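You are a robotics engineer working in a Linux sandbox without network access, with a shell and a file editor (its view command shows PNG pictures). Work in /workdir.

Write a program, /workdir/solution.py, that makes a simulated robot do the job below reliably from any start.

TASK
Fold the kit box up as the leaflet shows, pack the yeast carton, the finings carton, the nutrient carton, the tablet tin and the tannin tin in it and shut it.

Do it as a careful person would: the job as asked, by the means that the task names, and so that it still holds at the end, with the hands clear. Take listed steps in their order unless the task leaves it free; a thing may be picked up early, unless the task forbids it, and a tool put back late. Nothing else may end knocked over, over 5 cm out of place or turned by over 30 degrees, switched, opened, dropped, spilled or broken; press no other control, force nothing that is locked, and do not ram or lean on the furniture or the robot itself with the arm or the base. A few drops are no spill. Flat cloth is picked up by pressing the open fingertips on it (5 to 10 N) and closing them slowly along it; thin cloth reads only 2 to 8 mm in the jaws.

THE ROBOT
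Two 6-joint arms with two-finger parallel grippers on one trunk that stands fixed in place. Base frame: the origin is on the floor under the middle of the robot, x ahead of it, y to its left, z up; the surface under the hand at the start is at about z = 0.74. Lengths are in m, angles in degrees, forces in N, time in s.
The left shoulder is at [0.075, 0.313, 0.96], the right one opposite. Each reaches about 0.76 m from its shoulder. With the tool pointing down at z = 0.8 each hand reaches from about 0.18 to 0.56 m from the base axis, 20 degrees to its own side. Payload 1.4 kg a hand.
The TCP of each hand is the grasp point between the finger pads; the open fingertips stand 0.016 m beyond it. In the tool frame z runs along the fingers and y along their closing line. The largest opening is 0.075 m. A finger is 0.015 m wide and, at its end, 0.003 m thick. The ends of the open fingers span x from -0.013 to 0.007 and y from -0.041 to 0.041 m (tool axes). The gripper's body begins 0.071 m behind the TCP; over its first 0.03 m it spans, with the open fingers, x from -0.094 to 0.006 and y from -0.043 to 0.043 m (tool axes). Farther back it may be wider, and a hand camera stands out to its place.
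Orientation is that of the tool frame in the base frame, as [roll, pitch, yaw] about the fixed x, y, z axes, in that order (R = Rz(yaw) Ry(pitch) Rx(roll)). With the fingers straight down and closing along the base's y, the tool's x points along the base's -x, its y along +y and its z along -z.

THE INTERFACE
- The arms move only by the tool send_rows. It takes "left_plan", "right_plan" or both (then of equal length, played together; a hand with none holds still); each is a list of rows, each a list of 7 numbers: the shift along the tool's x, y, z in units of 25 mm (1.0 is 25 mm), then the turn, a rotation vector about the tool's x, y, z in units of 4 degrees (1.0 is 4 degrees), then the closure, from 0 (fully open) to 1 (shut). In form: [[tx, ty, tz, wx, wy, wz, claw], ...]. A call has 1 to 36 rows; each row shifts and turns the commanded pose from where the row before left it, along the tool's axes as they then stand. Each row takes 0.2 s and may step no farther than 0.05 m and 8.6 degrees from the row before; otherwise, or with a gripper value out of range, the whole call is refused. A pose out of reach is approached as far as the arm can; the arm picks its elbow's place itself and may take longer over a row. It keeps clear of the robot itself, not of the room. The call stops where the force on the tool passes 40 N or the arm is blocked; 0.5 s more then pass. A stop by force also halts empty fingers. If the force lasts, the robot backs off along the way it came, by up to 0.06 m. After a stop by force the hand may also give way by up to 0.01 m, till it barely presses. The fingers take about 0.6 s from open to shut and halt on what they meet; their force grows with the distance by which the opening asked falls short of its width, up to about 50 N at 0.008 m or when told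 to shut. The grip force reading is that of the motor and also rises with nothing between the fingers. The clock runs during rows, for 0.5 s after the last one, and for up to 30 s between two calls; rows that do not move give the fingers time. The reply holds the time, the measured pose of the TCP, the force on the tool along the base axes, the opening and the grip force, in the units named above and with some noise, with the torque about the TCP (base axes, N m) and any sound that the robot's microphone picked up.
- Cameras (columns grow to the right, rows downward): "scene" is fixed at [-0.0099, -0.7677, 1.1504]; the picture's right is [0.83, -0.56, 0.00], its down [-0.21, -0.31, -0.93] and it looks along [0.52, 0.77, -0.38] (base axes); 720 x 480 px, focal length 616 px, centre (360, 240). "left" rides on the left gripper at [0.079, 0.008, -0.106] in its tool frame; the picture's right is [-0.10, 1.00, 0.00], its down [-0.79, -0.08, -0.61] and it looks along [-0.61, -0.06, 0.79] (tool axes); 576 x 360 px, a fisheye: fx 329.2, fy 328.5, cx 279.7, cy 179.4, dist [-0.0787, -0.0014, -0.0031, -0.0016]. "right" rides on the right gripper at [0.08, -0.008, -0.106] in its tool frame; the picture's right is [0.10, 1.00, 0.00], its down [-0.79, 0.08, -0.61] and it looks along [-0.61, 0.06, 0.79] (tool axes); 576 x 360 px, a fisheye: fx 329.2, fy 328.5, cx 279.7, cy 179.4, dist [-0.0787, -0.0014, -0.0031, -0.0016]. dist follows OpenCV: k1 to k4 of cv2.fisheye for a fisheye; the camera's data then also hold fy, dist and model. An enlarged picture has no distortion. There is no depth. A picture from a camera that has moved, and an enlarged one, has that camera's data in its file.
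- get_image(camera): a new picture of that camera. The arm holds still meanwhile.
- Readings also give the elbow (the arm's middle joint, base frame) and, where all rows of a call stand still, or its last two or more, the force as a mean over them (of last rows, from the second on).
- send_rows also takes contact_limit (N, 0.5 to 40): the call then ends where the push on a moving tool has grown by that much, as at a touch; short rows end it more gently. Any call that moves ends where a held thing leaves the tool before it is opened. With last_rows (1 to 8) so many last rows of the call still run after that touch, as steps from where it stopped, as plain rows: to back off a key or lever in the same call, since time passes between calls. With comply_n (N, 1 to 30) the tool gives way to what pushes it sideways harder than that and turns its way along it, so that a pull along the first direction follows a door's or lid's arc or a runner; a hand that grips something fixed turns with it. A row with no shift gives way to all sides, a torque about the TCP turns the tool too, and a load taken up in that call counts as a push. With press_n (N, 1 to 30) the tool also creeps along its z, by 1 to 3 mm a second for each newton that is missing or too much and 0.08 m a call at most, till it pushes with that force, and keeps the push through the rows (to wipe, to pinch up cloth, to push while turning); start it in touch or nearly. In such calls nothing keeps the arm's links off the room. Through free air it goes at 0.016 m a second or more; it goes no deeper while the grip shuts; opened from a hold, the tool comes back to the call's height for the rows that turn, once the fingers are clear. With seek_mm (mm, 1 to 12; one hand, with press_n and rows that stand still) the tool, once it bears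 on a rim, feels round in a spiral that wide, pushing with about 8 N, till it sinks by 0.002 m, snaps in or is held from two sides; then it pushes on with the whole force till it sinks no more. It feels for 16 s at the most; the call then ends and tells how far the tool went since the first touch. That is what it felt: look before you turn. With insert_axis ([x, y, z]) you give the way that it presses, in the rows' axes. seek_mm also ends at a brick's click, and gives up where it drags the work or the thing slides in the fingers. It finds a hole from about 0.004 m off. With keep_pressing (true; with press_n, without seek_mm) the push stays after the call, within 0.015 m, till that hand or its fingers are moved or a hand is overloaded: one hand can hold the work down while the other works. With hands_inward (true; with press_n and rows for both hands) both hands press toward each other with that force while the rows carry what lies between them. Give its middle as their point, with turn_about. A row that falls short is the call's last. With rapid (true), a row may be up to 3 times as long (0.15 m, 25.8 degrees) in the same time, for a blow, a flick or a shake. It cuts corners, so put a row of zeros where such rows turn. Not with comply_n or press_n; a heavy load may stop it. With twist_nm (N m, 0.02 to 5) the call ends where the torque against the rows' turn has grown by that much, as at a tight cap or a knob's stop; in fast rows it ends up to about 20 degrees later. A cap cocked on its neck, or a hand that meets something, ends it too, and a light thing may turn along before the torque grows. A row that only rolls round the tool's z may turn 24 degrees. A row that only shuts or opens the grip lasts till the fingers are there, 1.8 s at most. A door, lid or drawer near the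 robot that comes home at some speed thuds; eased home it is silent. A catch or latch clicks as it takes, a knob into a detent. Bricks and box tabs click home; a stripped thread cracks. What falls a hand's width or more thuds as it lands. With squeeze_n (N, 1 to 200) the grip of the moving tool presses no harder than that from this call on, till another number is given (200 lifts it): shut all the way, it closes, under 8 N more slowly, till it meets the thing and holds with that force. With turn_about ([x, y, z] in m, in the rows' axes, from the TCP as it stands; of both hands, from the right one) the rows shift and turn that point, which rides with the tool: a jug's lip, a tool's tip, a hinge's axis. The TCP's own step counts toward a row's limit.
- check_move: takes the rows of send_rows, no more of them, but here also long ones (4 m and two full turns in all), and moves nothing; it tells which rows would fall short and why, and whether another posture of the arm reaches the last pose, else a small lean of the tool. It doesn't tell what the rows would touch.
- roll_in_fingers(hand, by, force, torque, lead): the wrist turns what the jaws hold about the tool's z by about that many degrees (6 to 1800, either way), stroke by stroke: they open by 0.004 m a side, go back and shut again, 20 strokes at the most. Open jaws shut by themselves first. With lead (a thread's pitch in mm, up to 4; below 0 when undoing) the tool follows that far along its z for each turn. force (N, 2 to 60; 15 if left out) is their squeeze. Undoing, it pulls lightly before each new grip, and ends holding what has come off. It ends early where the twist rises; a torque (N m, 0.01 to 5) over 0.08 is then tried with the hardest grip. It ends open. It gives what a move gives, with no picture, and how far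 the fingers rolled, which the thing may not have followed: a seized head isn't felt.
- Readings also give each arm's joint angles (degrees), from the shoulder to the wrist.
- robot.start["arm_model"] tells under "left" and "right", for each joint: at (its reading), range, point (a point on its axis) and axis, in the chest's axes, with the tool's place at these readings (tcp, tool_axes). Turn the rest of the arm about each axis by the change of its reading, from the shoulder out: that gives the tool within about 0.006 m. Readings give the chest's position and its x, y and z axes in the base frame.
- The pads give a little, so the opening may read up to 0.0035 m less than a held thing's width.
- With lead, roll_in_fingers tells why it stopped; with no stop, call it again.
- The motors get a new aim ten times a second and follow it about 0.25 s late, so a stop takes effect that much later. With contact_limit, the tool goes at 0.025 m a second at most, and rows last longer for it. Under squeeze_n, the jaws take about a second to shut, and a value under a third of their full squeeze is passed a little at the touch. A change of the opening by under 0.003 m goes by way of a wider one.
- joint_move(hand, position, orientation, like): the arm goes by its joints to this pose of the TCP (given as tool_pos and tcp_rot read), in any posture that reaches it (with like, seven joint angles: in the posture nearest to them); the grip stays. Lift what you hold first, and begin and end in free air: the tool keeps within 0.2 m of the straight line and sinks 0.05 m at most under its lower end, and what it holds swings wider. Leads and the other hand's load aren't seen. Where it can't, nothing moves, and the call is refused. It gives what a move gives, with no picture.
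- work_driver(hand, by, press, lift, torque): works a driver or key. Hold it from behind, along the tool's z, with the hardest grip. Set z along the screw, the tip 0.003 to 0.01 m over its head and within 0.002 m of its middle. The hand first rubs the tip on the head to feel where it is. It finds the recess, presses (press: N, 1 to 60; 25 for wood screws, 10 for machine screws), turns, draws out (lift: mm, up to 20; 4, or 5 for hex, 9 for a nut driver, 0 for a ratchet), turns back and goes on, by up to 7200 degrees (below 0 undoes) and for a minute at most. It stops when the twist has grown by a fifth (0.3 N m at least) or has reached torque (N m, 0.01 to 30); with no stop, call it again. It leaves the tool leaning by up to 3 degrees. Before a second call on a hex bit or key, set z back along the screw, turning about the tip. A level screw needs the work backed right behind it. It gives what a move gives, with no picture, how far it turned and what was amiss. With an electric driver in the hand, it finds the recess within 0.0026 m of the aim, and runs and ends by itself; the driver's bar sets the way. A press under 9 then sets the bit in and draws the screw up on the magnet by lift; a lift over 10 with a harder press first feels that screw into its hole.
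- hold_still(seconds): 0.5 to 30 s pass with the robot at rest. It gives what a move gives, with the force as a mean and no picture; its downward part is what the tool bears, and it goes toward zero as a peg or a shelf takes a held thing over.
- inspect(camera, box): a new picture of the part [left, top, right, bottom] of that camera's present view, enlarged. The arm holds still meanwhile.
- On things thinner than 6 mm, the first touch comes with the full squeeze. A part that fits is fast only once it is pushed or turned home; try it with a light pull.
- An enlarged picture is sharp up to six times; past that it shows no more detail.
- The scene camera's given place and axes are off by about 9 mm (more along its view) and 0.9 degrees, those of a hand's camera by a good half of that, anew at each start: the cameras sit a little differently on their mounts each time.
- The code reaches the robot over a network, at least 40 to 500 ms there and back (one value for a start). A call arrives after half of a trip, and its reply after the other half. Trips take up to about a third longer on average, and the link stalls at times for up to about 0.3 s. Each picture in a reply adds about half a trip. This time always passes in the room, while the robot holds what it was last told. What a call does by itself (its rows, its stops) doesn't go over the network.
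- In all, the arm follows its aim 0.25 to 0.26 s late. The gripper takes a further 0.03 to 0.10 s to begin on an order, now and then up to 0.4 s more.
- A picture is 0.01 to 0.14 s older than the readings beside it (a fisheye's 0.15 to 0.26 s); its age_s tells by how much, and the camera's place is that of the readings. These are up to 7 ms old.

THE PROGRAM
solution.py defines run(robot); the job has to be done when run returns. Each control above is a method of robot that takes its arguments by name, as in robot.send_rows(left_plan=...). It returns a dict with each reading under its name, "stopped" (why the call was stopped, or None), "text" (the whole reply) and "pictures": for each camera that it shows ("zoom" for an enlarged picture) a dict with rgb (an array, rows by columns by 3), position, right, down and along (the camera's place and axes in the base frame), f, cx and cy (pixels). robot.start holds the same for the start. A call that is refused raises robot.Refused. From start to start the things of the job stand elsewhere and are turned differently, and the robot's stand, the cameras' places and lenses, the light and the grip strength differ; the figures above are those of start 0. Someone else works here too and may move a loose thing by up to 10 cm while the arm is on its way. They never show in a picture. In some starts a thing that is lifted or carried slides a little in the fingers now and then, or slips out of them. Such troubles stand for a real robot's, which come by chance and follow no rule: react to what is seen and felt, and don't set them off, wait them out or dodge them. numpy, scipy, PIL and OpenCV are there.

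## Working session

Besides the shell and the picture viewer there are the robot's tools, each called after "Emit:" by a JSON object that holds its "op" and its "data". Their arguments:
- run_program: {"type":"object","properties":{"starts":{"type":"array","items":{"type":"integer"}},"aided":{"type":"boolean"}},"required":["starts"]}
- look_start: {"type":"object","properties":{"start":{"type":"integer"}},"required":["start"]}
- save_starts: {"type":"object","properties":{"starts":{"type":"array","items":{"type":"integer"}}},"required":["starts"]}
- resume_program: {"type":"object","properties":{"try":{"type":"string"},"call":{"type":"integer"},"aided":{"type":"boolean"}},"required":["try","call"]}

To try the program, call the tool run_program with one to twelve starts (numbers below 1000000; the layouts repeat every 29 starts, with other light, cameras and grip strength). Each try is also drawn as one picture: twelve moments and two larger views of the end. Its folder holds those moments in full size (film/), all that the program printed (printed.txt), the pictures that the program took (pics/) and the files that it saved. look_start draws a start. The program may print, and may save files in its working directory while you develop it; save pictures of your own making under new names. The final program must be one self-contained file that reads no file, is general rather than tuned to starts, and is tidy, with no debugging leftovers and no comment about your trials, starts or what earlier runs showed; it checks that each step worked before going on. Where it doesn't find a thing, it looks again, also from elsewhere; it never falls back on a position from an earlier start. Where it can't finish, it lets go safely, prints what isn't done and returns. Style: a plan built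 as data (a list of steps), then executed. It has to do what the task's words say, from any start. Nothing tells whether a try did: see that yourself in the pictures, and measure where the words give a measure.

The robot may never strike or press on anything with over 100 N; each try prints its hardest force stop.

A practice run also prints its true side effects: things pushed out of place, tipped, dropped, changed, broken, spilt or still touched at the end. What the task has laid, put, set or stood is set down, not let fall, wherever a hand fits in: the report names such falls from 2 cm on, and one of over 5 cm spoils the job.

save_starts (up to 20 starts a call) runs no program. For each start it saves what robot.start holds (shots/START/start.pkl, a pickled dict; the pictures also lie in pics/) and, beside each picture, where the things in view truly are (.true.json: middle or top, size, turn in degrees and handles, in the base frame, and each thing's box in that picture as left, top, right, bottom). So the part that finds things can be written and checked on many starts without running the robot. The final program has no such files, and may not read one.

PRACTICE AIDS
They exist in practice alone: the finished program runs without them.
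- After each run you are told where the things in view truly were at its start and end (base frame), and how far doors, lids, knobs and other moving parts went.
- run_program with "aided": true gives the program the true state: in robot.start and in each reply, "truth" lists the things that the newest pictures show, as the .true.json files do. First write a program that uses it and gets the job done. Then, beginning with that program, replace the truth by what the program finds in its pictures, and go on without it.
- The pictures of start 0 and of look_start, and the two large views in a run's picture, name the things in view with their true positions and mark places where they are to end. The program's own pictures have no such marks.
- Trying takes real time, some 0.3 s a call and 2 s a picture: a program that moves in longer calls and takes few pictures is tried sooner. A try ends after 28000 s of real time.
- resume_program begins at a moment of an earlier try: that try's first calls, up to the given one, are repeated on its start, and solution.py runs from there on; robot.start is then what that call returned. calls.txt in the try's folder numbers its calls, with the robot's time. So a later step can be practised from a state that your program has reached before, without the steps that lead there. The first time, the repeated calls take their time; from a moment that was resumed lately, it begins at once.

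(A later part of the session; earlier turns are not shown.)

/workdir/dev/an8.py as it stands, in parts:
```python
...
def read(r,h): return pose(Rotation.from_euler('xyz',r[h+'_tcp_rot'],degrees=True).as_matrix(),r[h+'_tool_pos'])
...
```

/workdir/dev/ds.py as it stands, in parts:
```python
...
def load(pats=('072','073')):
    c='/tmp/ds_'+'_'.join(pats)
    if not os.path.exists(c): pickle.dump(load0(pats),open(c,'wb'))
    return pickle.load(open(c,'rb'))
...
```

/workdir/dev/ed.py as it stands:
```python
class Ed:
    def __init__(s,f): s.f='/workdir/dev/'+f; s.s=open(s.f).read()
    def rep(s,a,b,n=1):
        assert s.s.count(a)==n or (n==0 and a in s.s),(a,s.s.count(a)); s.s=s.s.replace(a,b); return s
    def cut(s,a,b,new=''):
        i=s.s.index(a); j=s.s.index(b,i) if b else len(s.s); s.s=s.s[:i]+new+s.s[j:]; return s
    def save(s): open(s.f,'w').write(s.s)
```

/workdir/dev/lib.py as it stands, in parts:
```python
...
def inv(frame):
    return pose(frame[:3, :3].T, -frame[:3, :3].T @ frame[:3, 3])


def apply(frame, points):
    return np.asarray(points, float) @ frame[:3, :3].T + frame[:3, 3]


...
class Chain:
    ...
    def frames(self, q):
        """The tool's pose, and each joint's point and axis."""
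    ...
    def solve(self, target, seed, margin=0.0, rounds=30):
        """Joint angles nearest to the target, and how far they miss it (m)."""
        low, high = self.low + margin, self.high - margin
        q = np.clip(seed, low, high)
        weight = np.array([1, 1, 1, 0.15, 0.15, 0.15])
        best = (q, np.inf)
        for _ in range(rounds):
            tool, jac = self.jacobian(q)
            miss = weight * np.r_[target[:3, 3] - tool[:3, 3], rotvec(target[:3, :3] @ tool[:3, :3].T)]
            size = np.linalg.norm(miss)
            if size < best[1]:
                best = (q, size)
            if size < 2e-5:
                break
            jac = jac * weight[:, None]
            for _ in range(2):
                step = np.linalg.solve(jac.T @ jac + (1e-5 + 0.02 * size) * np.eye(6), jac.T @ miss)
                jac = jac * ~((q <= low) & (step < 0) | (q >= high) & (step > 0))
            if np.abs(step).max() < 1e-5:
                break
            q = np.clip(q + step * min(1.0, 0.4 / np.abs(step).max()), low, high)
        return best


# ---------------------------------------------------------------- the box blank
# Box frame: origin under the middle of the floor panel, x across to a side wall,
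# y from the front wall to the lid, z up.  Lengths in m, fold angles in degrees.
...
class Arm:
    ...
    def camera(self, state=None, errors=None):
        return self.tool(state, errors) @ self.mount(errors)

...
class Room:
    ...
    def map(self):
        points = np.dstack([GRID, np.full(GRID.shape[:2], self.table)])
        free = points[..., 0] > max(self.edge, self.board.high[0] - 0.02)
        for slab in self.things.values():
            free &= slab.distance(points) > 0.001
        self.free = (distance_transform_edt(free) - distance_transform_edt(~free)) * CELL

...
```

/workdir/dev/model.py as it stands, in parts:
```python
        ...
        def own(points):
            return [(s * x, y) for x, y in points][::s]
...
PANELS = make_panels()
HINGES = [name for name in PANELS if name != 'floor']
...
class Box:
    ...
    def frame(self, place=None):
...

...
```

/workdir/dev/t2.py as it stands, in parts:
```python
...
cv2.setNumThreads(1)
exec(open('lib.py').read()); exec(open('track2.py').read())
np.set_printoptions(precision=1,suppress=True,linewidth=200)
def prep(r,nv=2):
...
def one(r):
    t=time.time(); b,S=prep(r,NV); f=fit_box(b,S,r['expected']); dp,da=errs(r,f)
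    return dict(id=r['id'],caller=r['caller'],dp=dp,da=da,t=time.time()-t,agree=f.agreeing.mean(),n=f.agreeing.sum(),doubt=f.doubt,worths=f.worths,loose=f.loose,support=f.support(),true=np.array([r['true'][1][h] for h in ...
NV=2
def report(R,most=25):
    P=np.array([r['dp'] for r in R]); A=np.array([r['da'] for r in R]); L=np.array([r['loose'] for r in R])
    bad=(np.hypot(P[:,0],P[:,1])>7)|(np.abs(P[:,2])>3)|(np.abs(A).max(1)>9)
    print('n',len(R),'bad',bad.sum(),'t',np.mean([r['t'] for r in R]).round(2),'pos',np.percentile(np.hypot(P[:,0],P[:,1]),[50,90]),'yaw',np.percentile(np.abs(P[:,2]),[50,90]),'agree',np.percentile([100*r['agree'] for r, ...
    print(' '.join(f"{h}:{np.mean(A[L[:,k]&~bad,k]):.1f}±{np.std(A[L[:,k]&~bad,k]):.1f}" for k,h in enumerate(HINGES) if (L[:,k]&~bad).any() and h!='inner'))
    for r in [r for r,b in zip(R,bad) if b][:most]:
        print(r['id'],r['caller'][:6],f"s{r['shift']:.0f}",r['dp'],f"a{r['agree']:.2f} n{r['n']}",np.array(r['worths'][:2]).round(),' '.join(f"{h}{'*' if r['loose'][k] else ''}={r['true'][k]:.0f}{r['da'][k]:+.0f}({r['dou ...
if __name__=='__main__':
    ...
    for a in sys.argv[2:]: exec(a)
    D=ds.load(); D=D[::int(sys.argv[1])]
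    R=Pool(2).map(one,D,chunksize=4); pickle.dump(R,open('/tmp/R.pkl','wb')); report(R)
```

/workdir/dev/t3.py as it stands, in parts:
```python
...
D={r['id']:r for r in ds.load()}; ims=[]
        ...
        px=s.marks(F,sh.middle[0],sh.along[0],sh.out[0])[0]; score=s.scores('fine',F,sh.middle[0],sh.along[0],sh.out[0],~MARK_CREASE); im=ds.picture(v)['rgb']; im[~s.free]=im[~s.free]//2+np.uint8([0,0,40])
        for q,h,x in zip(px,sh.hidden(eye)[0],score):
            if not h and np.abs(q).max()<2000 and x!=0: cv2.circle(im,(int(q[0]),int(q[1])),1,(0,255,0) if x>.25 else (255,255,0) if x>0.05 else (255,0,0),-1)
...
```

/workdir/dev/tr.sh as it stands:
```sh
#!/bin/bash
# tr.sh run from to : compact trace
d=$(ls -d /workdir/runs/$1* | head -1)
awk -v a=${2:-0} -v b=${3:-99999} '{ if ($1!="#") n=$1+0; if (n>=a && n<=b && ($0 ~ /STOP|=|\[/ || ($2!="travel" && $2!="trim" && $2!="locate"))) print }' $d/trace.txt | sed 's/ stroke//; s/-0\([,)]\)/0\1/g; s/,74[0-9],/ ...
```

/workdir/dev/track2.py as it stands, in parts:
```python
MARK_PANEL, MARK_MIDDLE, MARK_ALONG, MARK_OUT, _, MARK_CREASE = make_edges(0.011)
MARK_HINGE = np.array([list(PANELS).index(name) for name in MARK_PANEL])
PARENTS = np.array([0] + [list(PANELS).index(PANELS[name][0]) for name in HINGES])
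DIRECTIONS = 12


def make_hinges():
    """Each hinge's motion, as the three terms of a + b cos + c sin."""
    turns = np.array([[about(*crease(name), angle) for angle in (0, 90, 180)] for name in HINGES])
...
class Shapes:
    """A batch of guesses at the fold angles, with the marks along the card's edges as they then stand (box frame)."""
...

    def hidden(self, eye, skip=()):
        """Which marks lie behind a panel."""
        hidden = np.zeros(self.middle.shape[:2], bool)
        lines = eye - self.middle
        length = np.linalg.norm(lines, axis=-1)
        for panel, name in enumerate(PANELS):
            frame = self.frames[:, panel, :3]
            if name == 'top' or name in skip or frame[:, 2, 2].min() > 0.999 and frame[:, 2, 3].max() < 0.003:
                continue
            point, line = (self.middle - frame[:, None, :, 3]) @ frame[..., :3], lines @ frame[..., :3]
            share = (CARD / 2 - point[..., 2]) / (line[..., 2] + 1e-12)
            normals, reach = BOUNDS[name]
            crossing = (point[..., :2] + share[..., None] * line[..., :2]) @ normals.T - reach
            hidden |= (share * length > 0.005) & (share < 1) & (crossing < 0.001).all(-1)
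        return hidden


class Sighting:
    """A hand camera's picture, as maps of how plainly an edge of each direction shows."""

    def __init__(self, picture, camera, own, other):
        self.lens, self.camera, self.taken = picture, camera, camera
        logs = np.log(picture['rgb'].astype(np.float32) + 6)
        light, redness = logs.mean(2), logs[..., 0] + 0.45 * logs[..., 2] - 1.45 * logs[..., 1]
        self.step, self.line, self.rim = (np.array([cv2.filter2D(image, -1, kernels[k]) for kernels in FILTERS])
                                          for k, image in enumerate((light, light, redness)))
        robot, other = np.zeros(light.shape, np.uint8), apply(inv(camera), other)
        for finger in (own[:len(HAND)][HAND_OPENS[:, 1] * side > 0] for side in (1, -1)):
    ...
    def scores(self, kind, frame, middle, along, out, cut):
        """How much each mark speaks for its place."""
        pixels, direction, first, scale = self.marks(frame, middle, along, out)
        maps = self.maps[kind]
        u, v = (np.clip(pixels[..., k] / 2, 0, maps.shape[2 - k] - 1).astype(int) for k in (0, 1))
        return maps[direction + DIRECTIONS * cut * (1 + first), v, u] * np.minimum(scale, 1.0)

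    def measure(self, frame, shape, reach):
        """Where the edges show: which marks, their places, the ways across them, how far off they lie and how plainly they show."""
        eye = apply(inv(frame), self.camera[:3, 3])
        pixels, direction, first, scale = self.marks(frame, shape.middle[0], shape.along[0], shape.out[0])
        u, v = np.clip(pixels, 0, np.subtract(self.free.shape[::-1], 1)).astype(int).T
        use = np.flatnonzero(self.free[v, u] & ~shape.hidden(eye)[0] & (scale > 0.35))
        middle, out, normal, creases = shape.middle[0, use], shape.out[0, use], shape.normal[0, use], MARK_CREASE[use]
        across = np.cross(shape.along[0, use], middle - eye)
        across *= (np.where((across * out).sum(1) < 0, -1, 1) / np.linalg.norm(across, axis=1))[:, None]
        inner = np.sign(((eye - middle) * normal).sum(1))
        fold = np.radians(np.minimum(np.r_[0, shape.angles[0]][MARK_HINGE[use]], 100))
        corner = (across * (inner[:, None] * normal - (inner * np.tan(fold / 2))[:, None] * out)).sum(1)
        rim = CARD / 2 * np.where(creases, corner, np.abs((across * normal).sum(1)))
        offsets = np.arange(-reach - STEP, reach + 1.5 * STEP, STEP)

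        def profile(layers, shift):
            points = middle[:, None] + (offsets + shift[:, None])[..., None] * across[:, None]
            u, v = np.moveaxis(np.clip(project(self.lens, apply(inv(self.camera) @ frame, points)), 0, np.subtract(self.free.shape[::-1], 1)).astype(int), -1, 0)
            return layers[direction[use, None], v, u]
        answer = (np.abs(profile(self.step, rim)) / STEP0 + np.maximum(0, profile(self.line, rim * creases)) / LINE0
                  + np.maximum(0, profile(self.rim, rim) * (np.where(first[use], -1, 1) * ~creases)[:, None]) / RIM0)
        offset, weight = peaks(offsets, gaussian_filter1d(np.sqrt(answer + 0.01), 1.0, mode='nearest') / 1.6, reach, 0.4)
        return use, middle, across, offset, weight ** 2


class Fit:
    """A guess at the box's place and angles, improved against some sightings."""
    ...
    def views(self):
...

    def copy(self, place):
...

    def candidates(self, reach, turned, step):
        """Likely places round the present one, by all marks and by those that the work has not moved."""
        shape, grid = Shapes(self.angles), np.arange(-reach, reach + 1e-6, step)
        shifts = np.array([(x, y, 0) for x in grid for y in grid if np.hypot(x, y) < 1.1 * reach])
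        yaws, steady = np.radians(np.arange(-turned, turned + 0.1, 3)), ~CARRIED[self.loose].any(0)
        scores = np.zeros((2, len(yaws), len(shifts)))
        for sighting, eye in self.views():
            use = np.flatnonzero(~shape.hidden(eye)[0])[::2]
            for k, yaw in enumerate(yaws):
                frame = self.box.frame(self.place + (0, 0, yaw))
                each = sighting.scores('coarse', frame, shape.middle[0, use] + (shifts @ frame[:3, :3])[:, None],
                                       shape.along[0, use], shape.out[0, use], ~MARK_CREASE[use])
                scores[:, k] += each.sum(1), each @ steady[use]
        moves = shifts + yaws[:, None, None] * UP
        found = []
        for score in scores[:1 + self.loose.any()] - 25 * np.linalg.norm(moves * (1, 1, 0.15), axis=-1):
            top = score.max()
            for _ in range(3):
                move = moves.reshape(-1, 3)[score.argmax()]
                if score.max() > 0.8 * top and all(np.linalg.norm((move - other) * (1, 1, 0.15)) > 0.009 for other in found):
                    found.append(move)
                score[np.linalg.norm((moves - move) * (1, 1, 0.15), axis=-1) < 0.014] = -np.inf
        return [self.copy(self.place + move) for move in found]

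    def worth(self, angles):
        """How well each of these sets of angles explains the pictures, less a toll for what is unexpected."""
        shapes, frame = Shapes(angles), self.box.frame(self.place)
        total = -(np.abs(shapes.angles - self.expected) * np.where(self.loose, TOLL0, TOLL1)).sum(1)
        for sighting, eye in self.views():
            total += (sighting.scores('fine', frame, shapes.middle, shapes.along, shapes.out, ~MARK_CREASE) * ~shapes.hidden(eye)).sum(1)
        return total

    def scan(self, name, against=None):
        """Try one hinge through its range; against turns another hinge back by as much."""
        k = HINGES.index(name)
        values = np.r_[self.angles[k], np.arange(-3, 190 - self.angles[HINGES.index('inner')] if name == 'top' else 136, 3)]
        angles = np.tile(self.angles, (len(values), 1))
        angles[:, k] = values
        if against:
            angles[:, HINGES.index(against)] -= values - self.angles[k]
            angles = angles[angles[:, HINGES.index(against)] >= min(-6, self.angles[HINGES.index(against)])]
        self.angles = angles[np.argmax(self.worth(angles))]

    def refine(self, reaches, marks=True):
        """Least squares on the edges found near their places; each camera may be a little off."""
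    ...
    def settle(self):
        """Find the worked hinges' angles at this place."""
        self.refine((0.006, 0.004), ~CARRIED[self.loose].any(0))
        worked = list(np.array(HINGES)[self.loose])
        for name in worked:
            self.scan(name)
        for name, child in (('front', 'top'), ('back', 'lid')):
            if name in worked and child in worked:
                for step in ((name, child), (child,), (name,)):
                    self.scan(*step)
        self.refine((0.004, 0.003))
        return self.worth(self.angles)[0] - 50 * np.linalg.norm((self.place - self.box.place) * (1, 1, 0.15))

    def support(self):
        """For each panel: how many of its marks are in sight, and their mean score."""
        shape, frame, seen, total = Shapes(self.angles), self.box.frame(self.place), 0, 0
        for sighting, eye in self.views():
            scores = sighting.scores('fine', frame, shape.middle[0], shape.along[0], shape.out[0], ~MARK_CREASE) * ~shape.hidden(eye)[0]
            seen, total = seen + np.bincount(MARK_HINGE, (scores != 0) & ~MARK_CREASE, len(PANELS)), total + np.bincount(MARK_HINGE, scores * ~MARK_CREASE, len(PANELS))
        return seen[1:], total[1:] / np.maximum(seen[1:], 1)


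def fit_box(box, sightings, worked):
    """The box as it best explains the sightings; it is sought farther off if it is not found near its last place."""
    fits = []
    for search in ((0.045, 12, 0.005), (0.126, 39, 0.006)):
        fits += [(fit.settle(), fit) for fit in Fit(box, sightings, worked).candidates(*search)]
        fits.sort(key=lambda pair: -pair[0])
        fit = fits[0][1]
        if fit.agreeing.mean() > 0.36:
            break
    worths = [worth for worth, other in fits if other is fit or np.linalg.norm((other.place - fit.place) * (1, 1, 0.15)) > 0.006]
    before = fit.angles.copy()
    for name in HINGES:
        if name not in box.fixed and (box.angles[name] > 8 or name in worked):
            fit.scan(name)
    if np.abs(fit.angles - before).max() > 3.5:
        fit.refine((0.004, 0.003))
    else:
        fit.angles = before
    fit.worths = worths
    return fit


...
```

View /workdir/pics/m.png

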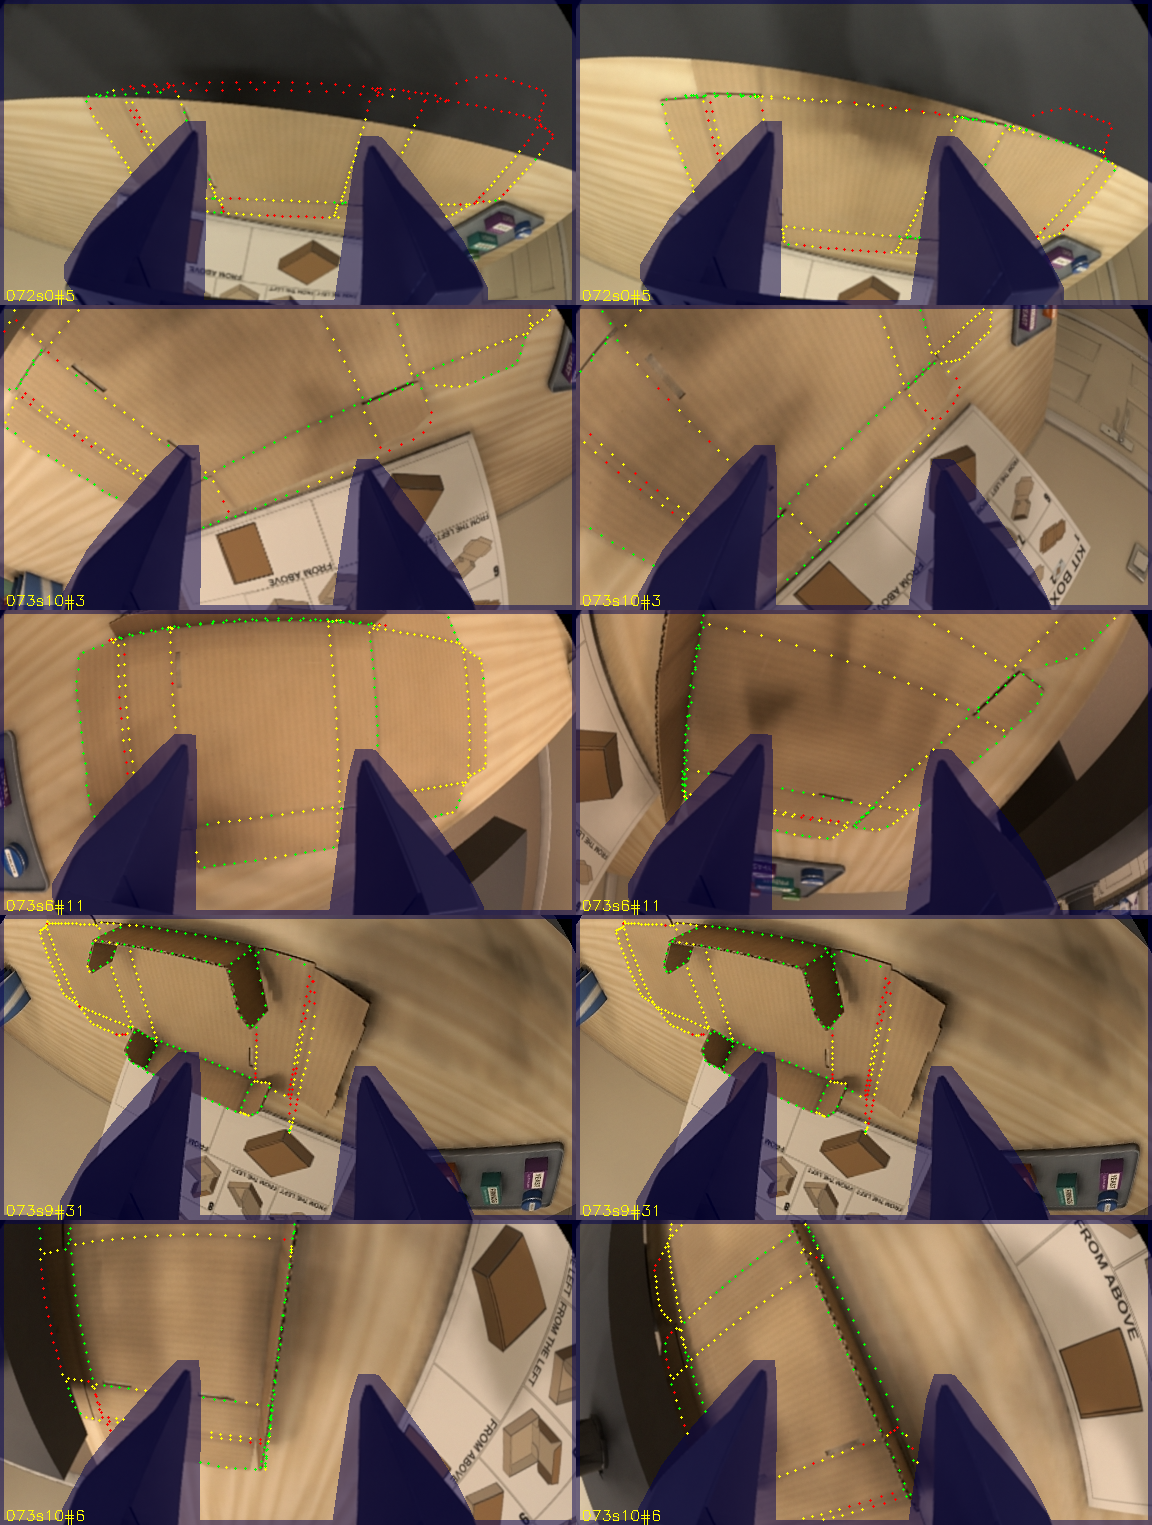

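```bash
cd /workdir/dev; cat > e7.py <<'EOF'
from ed import Ed
e=Ed('track2.py')
e.cut("    def hidden(self, eye, skip=()):","        for panel, name in enumerate(PANELS):",'''    def shown(self, frame, eye):
        """How much each mark counts from this eye (base frame): not at all behind a panel or the robot, less on a panel seen edge-on."""
        ahead = apply(frame, self.middle)
        hidden = (BOARD[1, 0] - eye[0]) * (ahead[..., 2] - eye[2]) < (BOARD[1, 2] + 0.01 - eye[2]) * (ahead[..., 0] - eye[0])
        hidden &= (eye[0] < BOARD[1, 0]) & (np.abs(ahead[..., 1]) < BOARD[1, 1] + 0.05)
        lines = apply(inv(frame), eye) - self.middle
        length = np.linalg.norm(lines, axis=-1)
''')
e.rep("            frame = self.frames[:, panel, :3]\n            if name == 'top' or name in skip or frame[:, 2, 2].min() > 0.999 and frame[:, 2, 3].max() < 0.003:","            own = self.frames[:, panel, :3]\n            if name == 'top' or own[:, 2, 2].min() > 0.999 and own[:, 2, 3].max() < 0.003:")
e.rep("(self.middle - frame[:, None, :, 3]) @ frame[..., :3], lines @ frame[..., :3]","(self.middle - own[:, None, :, 3]) @ own[..., :3], lines @ own[..., :3]")
e.rep("        return hidden\n","        return ~hidden * np.clip(np.abs((lines * self.normal).sum(-1)) / length / EDGEON, 0.35, 1)\n")
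e.rep("~shape.hidden(eye)[0] & (scale > 0.35)","(shape.shown(frame, self.camera[:3, 3])[0] > 0) & (scale > 0.35)")
e.rep("use = np.flatnonzero(~shape.hidden(eye)[0])[::2]","shown = shape.shown(self.box.frame(self.place), sighting.camera[:3, 3])[0]\n            use = np.flatnonzero(shown)[::2]")
e.rep("scores[:, k] += each.sum(1), each @ steady[use]","scores[:, k] += each @ shown[use], each @ (shown * steady)[use]")
e.rep("* ~shapes.hidden(eye)).sum(1)","* shapes.shown(frame, sighting.camera[:3, 3])).sum(1)")
e.rep("* ~shape.hidden(eye)[0]\n","* (shape.shown(frame, sighting.camera[:3, 3])[0] > 0)\n")
e.rep('''        self.angles = angles[np.argmax(self.worth(angles))]
''','''        worth = self.worth(angles)
        self.angles = angles[np.argmax(worth)]
        return worth.max() - worth[np.abs(angles[:, k] - self.angles[k]) > 10].max(initial=0)
''')
e.cut("    before = fit.angles.copy()","    fit.worths = worths",'''    for _ in range(2):
        before = fit.angles.copy()
        fit.leads = {name: fit.scan(name) for name in HINGES if name not in box.fixed and (box.angles[name] > 8 or name in worked)}
        for pair in CHAINS:
            if set(pair) <= set(fit.leads) and set(pair) & set(worked):
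                fit.scan(*pair)
        if np.abs(fit.angles - before).max() < 4:
            fit.angles = before
            break
        fit.refine((0.004, 0.003))
''')
e.rep("for name, child in (('front', 'top'), ('back', 'lid')):","for name, child in CHAINS:")
e.rep("DIRECTIONS = 12\n","DIRECTIONS = 12\nCHAINS = (('front', 'top'), ('back', 'lid'))\nBOARD = np.array([[-0.3, -0.455, 0.825], [0.155, 0.455, 0.882]])\nEDGEON=0.2\n")
e.save()
e=Ed('t2.py')
e.rep("worths=f.worths,","worths=f.worths,leads=f.leads,")
e.rep("{r['support'][1][k]:.2f})","{r['support'][1][k]:.2f},L{r['leads'].get(h,-1):.1f})")
e.rep("    for r in [r for r,b in zip(R,bad) if b][:most]:",'''    S=np.array([sure(r) for r in R]); print('sure',S.mean().round(2),'bad&sure',(bad&S).sum(),'pos',np.percentile(np.hypot(P[S,0],P[S,1]),[50,90,99]),'ang',np.percentile(np.abs(A[S][L[S]]),[50,90,99]))
    for r in [r for r,b,s in zip(R,bad,S) if b and (s or NV==2)][:most]:''')
e.rep("print(r['id'],r['caller'][:6],","print('S' if sure(r) else '-',r['id'],r['caller'][:6],")
e.rep("def report(","def sure(r):\n    w=r['worths']; return r['agree']>0.42 and r['n']>70 and (len(w)<2 or w[1]<0.88*w[0]) and r['doubt'][:2].max()<0.0022 and all(r['leads'][h]>2.5 and r['doubt'][3+k]<3 for k,h in enumerate(HINGES) if r['loose'][k])\ndef report(")
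e.save()
e=Ed('t3.py'); e.rep("sh.hidden(eye)[0]","sh.shown(F,s.camera[:3,3])[0]==0"); e.save()
EOF
python3 e7.py; time python3 t2.py 1 NV=1; cp /tmp/R.pkl /tmp/R1.pkl; python3 t2.py 1; cp /tmp/R.pkl /tmp/R2.pkl
```

```text
n 418 bad 58 t 0.5 pos [1.8 3.4] yaw [0.3 0.8] agree [34.2 39.  45.1 56.1]
front:-0.2±0.7 top:-1.0±1.8 back:0.9±1.6 lid:-1.2±4.0 flap:-1.7±1.9 side+:-1.2±2.0 front ear+:-0.3±1.2 back ear+:0.3±1.5 wing+:0.9±3.5 side-:-0.9±2.0 front ear-:-0.1±0.5 back ear-:0.5±1.5 wing-:-1.8±1.6
sure 0.48 bad&sure 8 pos [1.6 2.7 4.2] ang [1.  2.3 6.2]
S 072s7#3 fold_f s6 [ 2.4 -0.2 -0.3] a0.47 n111 [50.] side+*=68-20(1.5,14,0.21,L6.6)
S 073s0#10 arrang s2 [-0.  -0.1 -0.1] a0.51 n130 [49.] side-=76-10(3.0,5,-0.03,L3.3)
S 073s10#23 arrang s2 [ 0.7 -0.3  0.4] a0.50 n132 [49.] side-=84-18(1.8,7,0.19,L0.7)
S 073s10#25 arrang s0 [2.2 0.  1.5] a0.45 n127 [66.] side-=84-13(1.8,14,0.11,L3.5)
S 073s10#28 turn_e s2 [ 1.3  0.4 -0.1] a0.45 n106 [43.] side-=77+23(9.7,12,0.11,L1.8)
S 073s3#16 arrang s3 [ 0.7 -1.1  0.4] a0.58 n150 [65.] side-=80-16(1.2,12,0.04,L0.5)
S 073s3#66 arrang s21 [1.5 2.2 0.1] a0.60 n118 [54.] flap=70-10(4.0,3,0.36,L1.4) wing+=87+11(2.8,15,0.13,L0.5)
S 073s7#36 arrang s12 [ 0.3  0.7 -0. ] a0.64 n165 [72.] side-=83-9(3.8,14,0.35,L2.2) front ear-=59+10(3.4,12,0.19,L2.3)
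n 418 bad 31 t 1.01 pos [1.5 2.7] yaw [0.3 0.7] agree [30.7 40.6 46.4 55.6]
front:-0.4±0.6 top:-1.1±1.6 back:0.9±2.5 lid:-2.0±1.7 flap:-0.7±1.1 side+:-1.0±1.5 front ear+:-0.2±1.0 back ear+:1.1±2.4 wing+:-0.1±1.9 side-:-0.9±1.0 front ear-:0.2±0.6 back ear-:0.6±1.4 wing-:-0.7±2.3
sure 0.87 bad&sure 15 pos [1.5 2.6 3.6] ang [ 0.9  2.6 11.7]
- 072s0#5 fold_f s0 [ 4.2  3.4 -0. ] a0.54 n70 [17.] side-*=0+20(15.0,0,0.00,L0.4)
- 072s0#7 fold_f s0 [5.3 3.6 0.3] a0.45 n56 [15. 13.] side-*=0+20(15.0,0,0.00,L0.4)
- 072s0#15 tip_bl s5 [ 0.4  4.7 -0.1] a0.38 n163 [78.] side-=78-15(2.5,10,0.09,L0.2)
S 072s7#4 arrang s3 [ 0.7 -0.9 -0.6] a0.47 n245 [96.] side+=68-9(0.9,27,0.21,L7.7)
- 073s1#9 fold_f s18 [0.2 1.1 0.5] a0.50 n180 [72.] side+=81-15(1.3,6,0.05,L2.2)
- 073s1#14 fold_f s22 [ 2.2 -1.5  0.5] a0.34 n129 [71.] side-*=81-9(1.2,28,0.06,L1.2)
S 073s1#17 arrang s13 [0.2 0.1 0.6] a0.52 n235 [110.] side+=79-13(2.4,3,0.07,L1.5)
- 073s10#3 fold_f s1 [1.1 0.4 0.4] a0.46 n157 [76.] side+*=24+26(10.3,27,0.27,L1.7)
- 073s10#6 fold_f s45 [7.8 1.7 1.5] a0.21 n78 [68. 57.] 
- 073s13#23 turn_e s0 [-0.3 -0.6  0.6] a0.55 n253 [104.] front ear-*=74-14(1.3,28,0.10,L1.6)
- 073s13#33 crease s2 [ 2.5 -2.   0.5] a0.53 n276 [135.] top*=50-31(1.5,0,0.00,L2.4)
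- 073s13#48 fold_f s13 [ 0.4 -1.   0.1] a0.46 n228 [142.] wing+*=72-21(3.7,21,0.09,L1.6)
S 073s13#63 arrang s2 [-1.  -1.4 -0.4] a0.49 n233 [138.] wing+=93-11(8.3,28,0.18,L1.0)
- 073s13#65 shut_l s21 [ 1.1  0.3 -0. ] a0.36 n109 [73. 70.] lid*=84+10(1.9,10,0.36,L8.9)
- 073s13#66 lower_ s0 [ 0.1 -3.2  0.5] a0.49 n145 [74. 72.] flap*=83-24(2.2,33,0.16,L2.9) wing+=91-11(1.2,24,0.18,L3.5)
- 073s13#67 shut_l s46 [1.5 1.  0.1] a0.46 n168 [84. 76.] back ear-=91-14(3.2,7,0.43,L0.4)
- 073s3#2 fold_f s11 [ 0.2 -0.5  0.3] a0.55 n294 [124.] side-*=74-21(1.0,28,-0.00,L0.9)
S 073s3#5 fold_f s1 [ 0.5 -1.5  0.2] a0.49 n204 [101.] side-*=84-9(1.4,24,0.11,L3.4)
S 073s3#6 fold_f s1 [ 0.2 -1.6  0.4] a0.51 n211 [102.] side-*=84-11(1.6,24,0.07,L3.7)
S 073s3#9 arrang s3 [-0.1 -1.3 -0.3] a0.55 n288 [127.] side-=82-15(1.0,8,0.12,L2.5)
S 073s3#11 arrang s7 [ 1.5 -1.3  0.3] a0.53 n289 [132.] side-=80-16(1.0,23,0.02,L3.3)
S 073s3#13 arrang s1 [ 1.5 -1.5 -0.1] a0.54 n285 [131.] side-=80-18(1.1,23,0.04,L3.3)
S 073s3#16 arrang s3 [ 0.5 -0.6  0.2] a0.52 n278 [128.] side-=80-16(1.1,21,0.04,L4.5)
S 073s3#56 fold_f s8 [ 0.9  0.5 -0.1] a0.51 n243 [163.] wing-*=72-14(1.4,25,0.17,L2.9)
S 073s3#66 arrang s21 [1.4 1.5 0.2] a0.57 n217 [121.] flap=70-10(4.0,3,0.25,L1.1) wing+=87+9(3.9,15,0.12,L0.5)
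real	1m45.799s
user	3m21.678s
sys	0m6.510s
```

```bash
cd /workdir/dev; cat > t4.py <<'EOF'
exec(open('t2.py').read().split("if __name__")[0])
def stats(r):
    b,S=prep(r); b.place=r['true'][0].copy(); b.angles=dict(r['true'][1]); f=Fit(b,S,[]); f.refine((0.005,0.003,0.003)); sh=Shapes(f.angles); F=b.frame(f.place); out=[]; rs=np.random.default_rng(0)
    for s,eye in f.views():
        sc=s.scores('fine',F,sh.middle[0],sh.along[0],sh.out[0],~MARK_CREASE); ok=(sh.shown(F,s.camera[:3,3])[0]>0)&(sc!=0)
        ray=eye-sh.middle[0]; ray/=np.linalg.norm(ray,axis=1)[:,None]; ac=np.cross(sh.along[0],ray); ac/=np.linalg.norm(ac,axis=1)[:,None]
        neg=s.scores('fine',F,sh.middle[0]+ac*(rs.uniform(.007,.025,len(ac))*rs.choice([-1,1],len(ac)))[:,None],sh.along[0],sh.out[0],~MARK_CREASE)
        out.append(np.c_[sc,neg,MARK_CREASE,(sh.out[0]*ray).sum(1),sh.normal[0,:,2],sh.middle[0,:,2],np.r_[0,f.angles][MARK_HINGE],(sh.normal[0]*ray).sum(1)][ok])
    return np.vstack(out)
from multiprocessing import Pool
X=np.vstack(Pool(2).map(stats,ds.load()[::3])); np.save('/tmp/X.npy',X)
EOF
python3 t4.py; cat > t5.py <<'EOF'
import numpy as np
np.set_printoptions(precision=1,suppress=True,linewidth=200)
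X=np.load('/tmp/X.npy'); sc,neg,cr,face,nz,z,fold,nr=X.T; cr=cr>0
bins=[-1,-.05,0,.05,.1,.2,.3,.4,.55,2]; print(bins)
C={'crease flat':cr&(fold<12),'crease 12-35':cr&(fold>=12)&(fold<35),'crease bent':cr&(fold>=35),
'cut low face':~cr&(z<.005)&(face>.2),'cut low noface':~cr&(z<.005)&(face<=.2),
'cut up shallow face':~cr&(z>=.005)&(nz>.75)&(face>.2),'cut up shallow noface':~cr&(z>=.005)&(nz>.75)&(face<=.2),
'cut steep face':~cr&(z>=.005)&(nz<=.75)&(face>.2),'cut steep noface':~cr&(z>=.005)&(nz<=.75)&(face<=.2),'cut edgeon':~cr&(z>=.005)&(np.abs(nr)<.12)}
for k,m in C.items():
    p=np.histogram(sc[m],bins)[0]+1.; n=np.histogram(neg[m&(neg!=0)],bins)[0]+1.
    print(f'{k:24s}',m.sum(),f'{sc[m].mean():.2f} {neg[m].mean():.2f}',np.log(p/p.sum()/(n/n.sum())))
EOF
python3 t5.py
```

```text
[-1, -0.05, 0, 0.05, 0.1, 0.2, 0.3, 0.4, 0.55, 2]
crease flat              25046 0.15 -0.04 [-4.1 -2.   0.6  1.6  2.1  2.2  1.5  1.   1.1]
crease 12-35             746 0.22 -0.07 [-3.3 -0.9  0.8  1.   1.4  3.1  2.8  1.8 -0.1]
crease bent              8118 0.37 -0.03 [-4.3 -3.6 -2.2 -1.3 -0.2  1.1  2.2  2.9  2.4]
cut low face             1874 0.47 -0.08 [-5.8 -4.5 -2.3 -1.6  0.1  1.6  2.7  3.3  6.5]
cut low noface           15063 0.24 -0.04 [-4.3 -2.8 -1.   0.3  1.4  2.3  2.7  2.9  3.6]
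cut up shallow face      455 0.53 -0.09 [-5.9 -3.4 -2.5 -2.9 -3.  -1.4  1.3  4.2  5.2]
cut up shallow noface    1064 0.26 -0.05 [-3.6 -1.9 -0.2  0.9  1.6  2.2  2.2  2.5  2.6]
cut steep face           8651 0.43 -0.04 [-5.6 -4.3 -3.8 -2.4 -0.7  0.7  1.8  3.1  5. ]
cut steep noface         4186 0.35 -0.02 [-5.4 -3.7 -2.  -0.7  0.1  1.3  2.1  3.2  2.5]
cut edgeon               2303 0.37 -0.03 [-7.  -6.  -1.8 -0.6  0.2  1.2  2.4  4.6  4.9]
```

```bash
cd /workdir/dev; cat > e8.py <<'EOF'
from ed import Ed
e=Ed('track2.py')
e.rep("/ EDGEON, 0.35, 1)","/ EDGEON, EDGELOW, 1)").rep("EDGEON=0.2\n","EDGEON=0.2; EDGELOW=1.0; NEG0=0.3; NEG1=0.45\n")
e.rep('''

class Sighting:''','''
    def bold(self, eye):
        """Which marks should show plainly from this eye (box frame): bent creases, steep panels and open cut faces."""
        lines = eye - self.middle
        open_face = (lines * self.out).sum(-1) > 0.25 * np.linalg.norm(lines, axis=-1)
        slit = (self.middle[..., 2] < 0.005) & (np.abs(MARK_MIDDLE[:, 0]) < 0.106) & (np.abs(MARK_MIDDLE[:, 1]) < 0.14)
        return np.where(MARK_CREASE, self.angles[:, MARK_HINGE - 1] > 35, open_face & ~slit | (self.normal[..., 2] < 0.7))


class Sighting:''')
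e.rep("        return maps[direction + DIRECTIONS * cut * (1 + first), v, u] * np.minimum(scale, 1.0)\n","        return maps[direction + DIRECTIONS * cut * (1 + first), v, u], np.minimum(scale, 1.0)\n")
e.rep("                each = sighting.scores('coarse'","                each, size = sighting.scores('coarse'")
e.rep("scores[:, k] += each @ shown[use], each @ (shown * steady)[use]","scores[:, k] += each * size @ shown[use], each * size @ (shown * steady)[use]")
e.cut("            total += (sighting.scores('fine'","        return total\n",'''            each, size = sighting.scores('fine', frame, shapes.middle, shapes.along, shapes.out, ~MARK_CREASE)
            odds = np.where(shapes.bold(eye), np.clip(2.2 * (each - 0.17), -NEG1, 0.6), np.clip(2.8 * (each - 0.04), -NEG0, 0.4))
            total += (odds * (each != 0) * size * shapes.shown(frame, sighting.camera[:3, 3])).sum(1)
''')
e.rep("~MARK_CREASE) * (shape.shown(frame, sighting.camera[:3, 3])[0] > 0)","~MARK_CREASE)[0] * (shape.shown(frame, sighting.camera[:3, 3])[0] > 0)")
e.save()
e=Ed('t3.py'); e.rep("~MARK_CREASE);","~MARK_CREASE)[0];"); e.save()
e=Ed('t2.py'); e.rep("D=D[::int(sys.argv[1])]","D=D[::int(sys.argv[1])] if sys.argv[1].isdigit() else [r for r in D if r['id'] in open(sys.argv[1]).read().split()]"); e.save()
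import pickle,numpy as np
ids=set()
for f in ('/tmp/R1.pkl','/tmp/R2.pkl'):
    for r in pickle.load(open(f,'rb')):
        if np.abs(r['da']).max()>(8 if '2' in f else 14) or np.hypot(*r['dp'][:2])>6: ids.add(r['id'])
ids|=set('072s6#18 072s7#5 073s6#11 073s7#7 073s9#31 073s7#46'.split()); print(len(ids)); open('hard.txt','w').write(' '.join(ids))
EOF
python3 e8.py; python3 t2.py hard.txt;  python3 t2.py hard.txt EDGELOW=0.7 | head -3
```

```text
70
n 70 bad 11 t 1.16 pos [1.4 4.5] yaw [0.3 0.6] agree [31.6 38.6 47.2 55. ]
front:-0.9±0.0 top:-0.3±1.6 back:2.8±2.6 lid:-2.3±2.5 flap:0.2±0.0 side+:-0.1±2.6 wing+:0.3±0.0 side-:-0.6±1.3 front ear-:1.2±1.7 wing-:-1.2±0.0
sure 0.86 bad&sure 5 pos [1.4 2.8 8. ] ang [0.9 3.1 5.1]
- 072s0#5 fold_f s0 [ 4.2  3.4 -0. ] a0.54 n70 [21.] side-*=0+20(15.0,0,0.00,L0.4)
- 072s0#7 fold_f s0 [5.3 3.6 0.3] a0.45 n56 [19. 13.] side-*=0+20(15.0,0,0.00,L0.4)
S 072s6#18 arrang s3 [-0.5 -0.7 -0.6] a0.56 n268 [166.] back ear-=76+11(2.2,14,0.48,L0.7)
- 073s10#6 fold_f s45 [7.8 1.7 1.5] a0.21 n78 [92. 73.] 
- 073s13#65 shut_l s21 [ 1.1  0.3 -0. ] a0.36 n109 [92. 78.] lid*=84+10(1.9,10,0.38,L23.9)
- 073s13#66 lower_ s0 [ 0.4 -3.1  0.6] a0.51 n143 [85. 81.] flap*=83-23(1.8,33,0.21,L1.6)
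S 073s13#67 shut_l s46 [ 3.5  6.4 -0.3] a0.51 n196 [93. 76.] 
S 073s3#66 arrang s21 [1.4 1.5 0.1] a0.57 n219 [157.] flap=70-10(4.0,4,0.35,L0.8)
S 073s6#11 arrang s2 [ 0.2 -0.1 -0.2] a0.51 n235 [139.] side-=79+25(0.7,26,0.51,L6.1)
- 073s7#37 roll_f s17 [1.6 0.2 0.2] a0.33 n133 [40. 36.] front ear-=73-14(4.0,2,0.29,L1.2)
S 073s7#46 arrang s43 [ 8.7  2.5 -0.1] a0.50 n190 [124.] 
n 70 bad 10 t 1.07 pos [1.4 4.5] yaw [0.3 0.6] agree [31.6 38.6 47.4 54.9]
front:-0.6±0.0 top:-0.8±1.3 back:0.2±0.0 lid:0.2±0.0 side+:-0.1±2.6 wing+:0.3±0.0 side-:-0.6±1.2 front ear-:0.6±0.9 wing-:-1.2±0.0
sure 0.86 bad&sure 4 pos [1.4 2.8 8. ] ang [0.9 2.7 5. ]
```

```bash
cd /workdir/dev; sed -i 's/EDGELOW=1.0/EDGELOW=0.7/' track2.py; python3 t3.py 073s13#65 073s13#66 073s13#67 073s7#46 073s13#64; ./tr.sh 073_start13 1300 2000 170 | grep -n -A60 'STEP 19' | grep -v 'view\|travel' | cut -d- -f2- | cut -c1-170 | head -60
```

```text
073s13#65 {'back': 88, 'lid': 93, 'flap': 86} [ 1.1  0.3 -0. ] {'lid': (60, 84, 94)}
073s13#66 {'back': 90, 'lid': 60, 'flap': 91.7} [-0.  -2.   1.1] {'back': (87, 88, 95), 'lid': (84, 95, 87), 'flap': (92, 83, 58), 'side-': (90, 90, 100)}
073s13#67 {'back': 88, 'lid': 93, 'flap': 86} [ 3.5  6.3 -0.3] {}
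073s7#46 {} [ 8.7  2.5 -0.1] {}
073s13#64 {'back': 90, 'lid': 60, 'flap': 61.6} [ 1.2 -3.7 -0.7] {'top': (82, 91, 82), 'inner': (97, 88, 97), 'back ear+': (94, 94, 83)}
```

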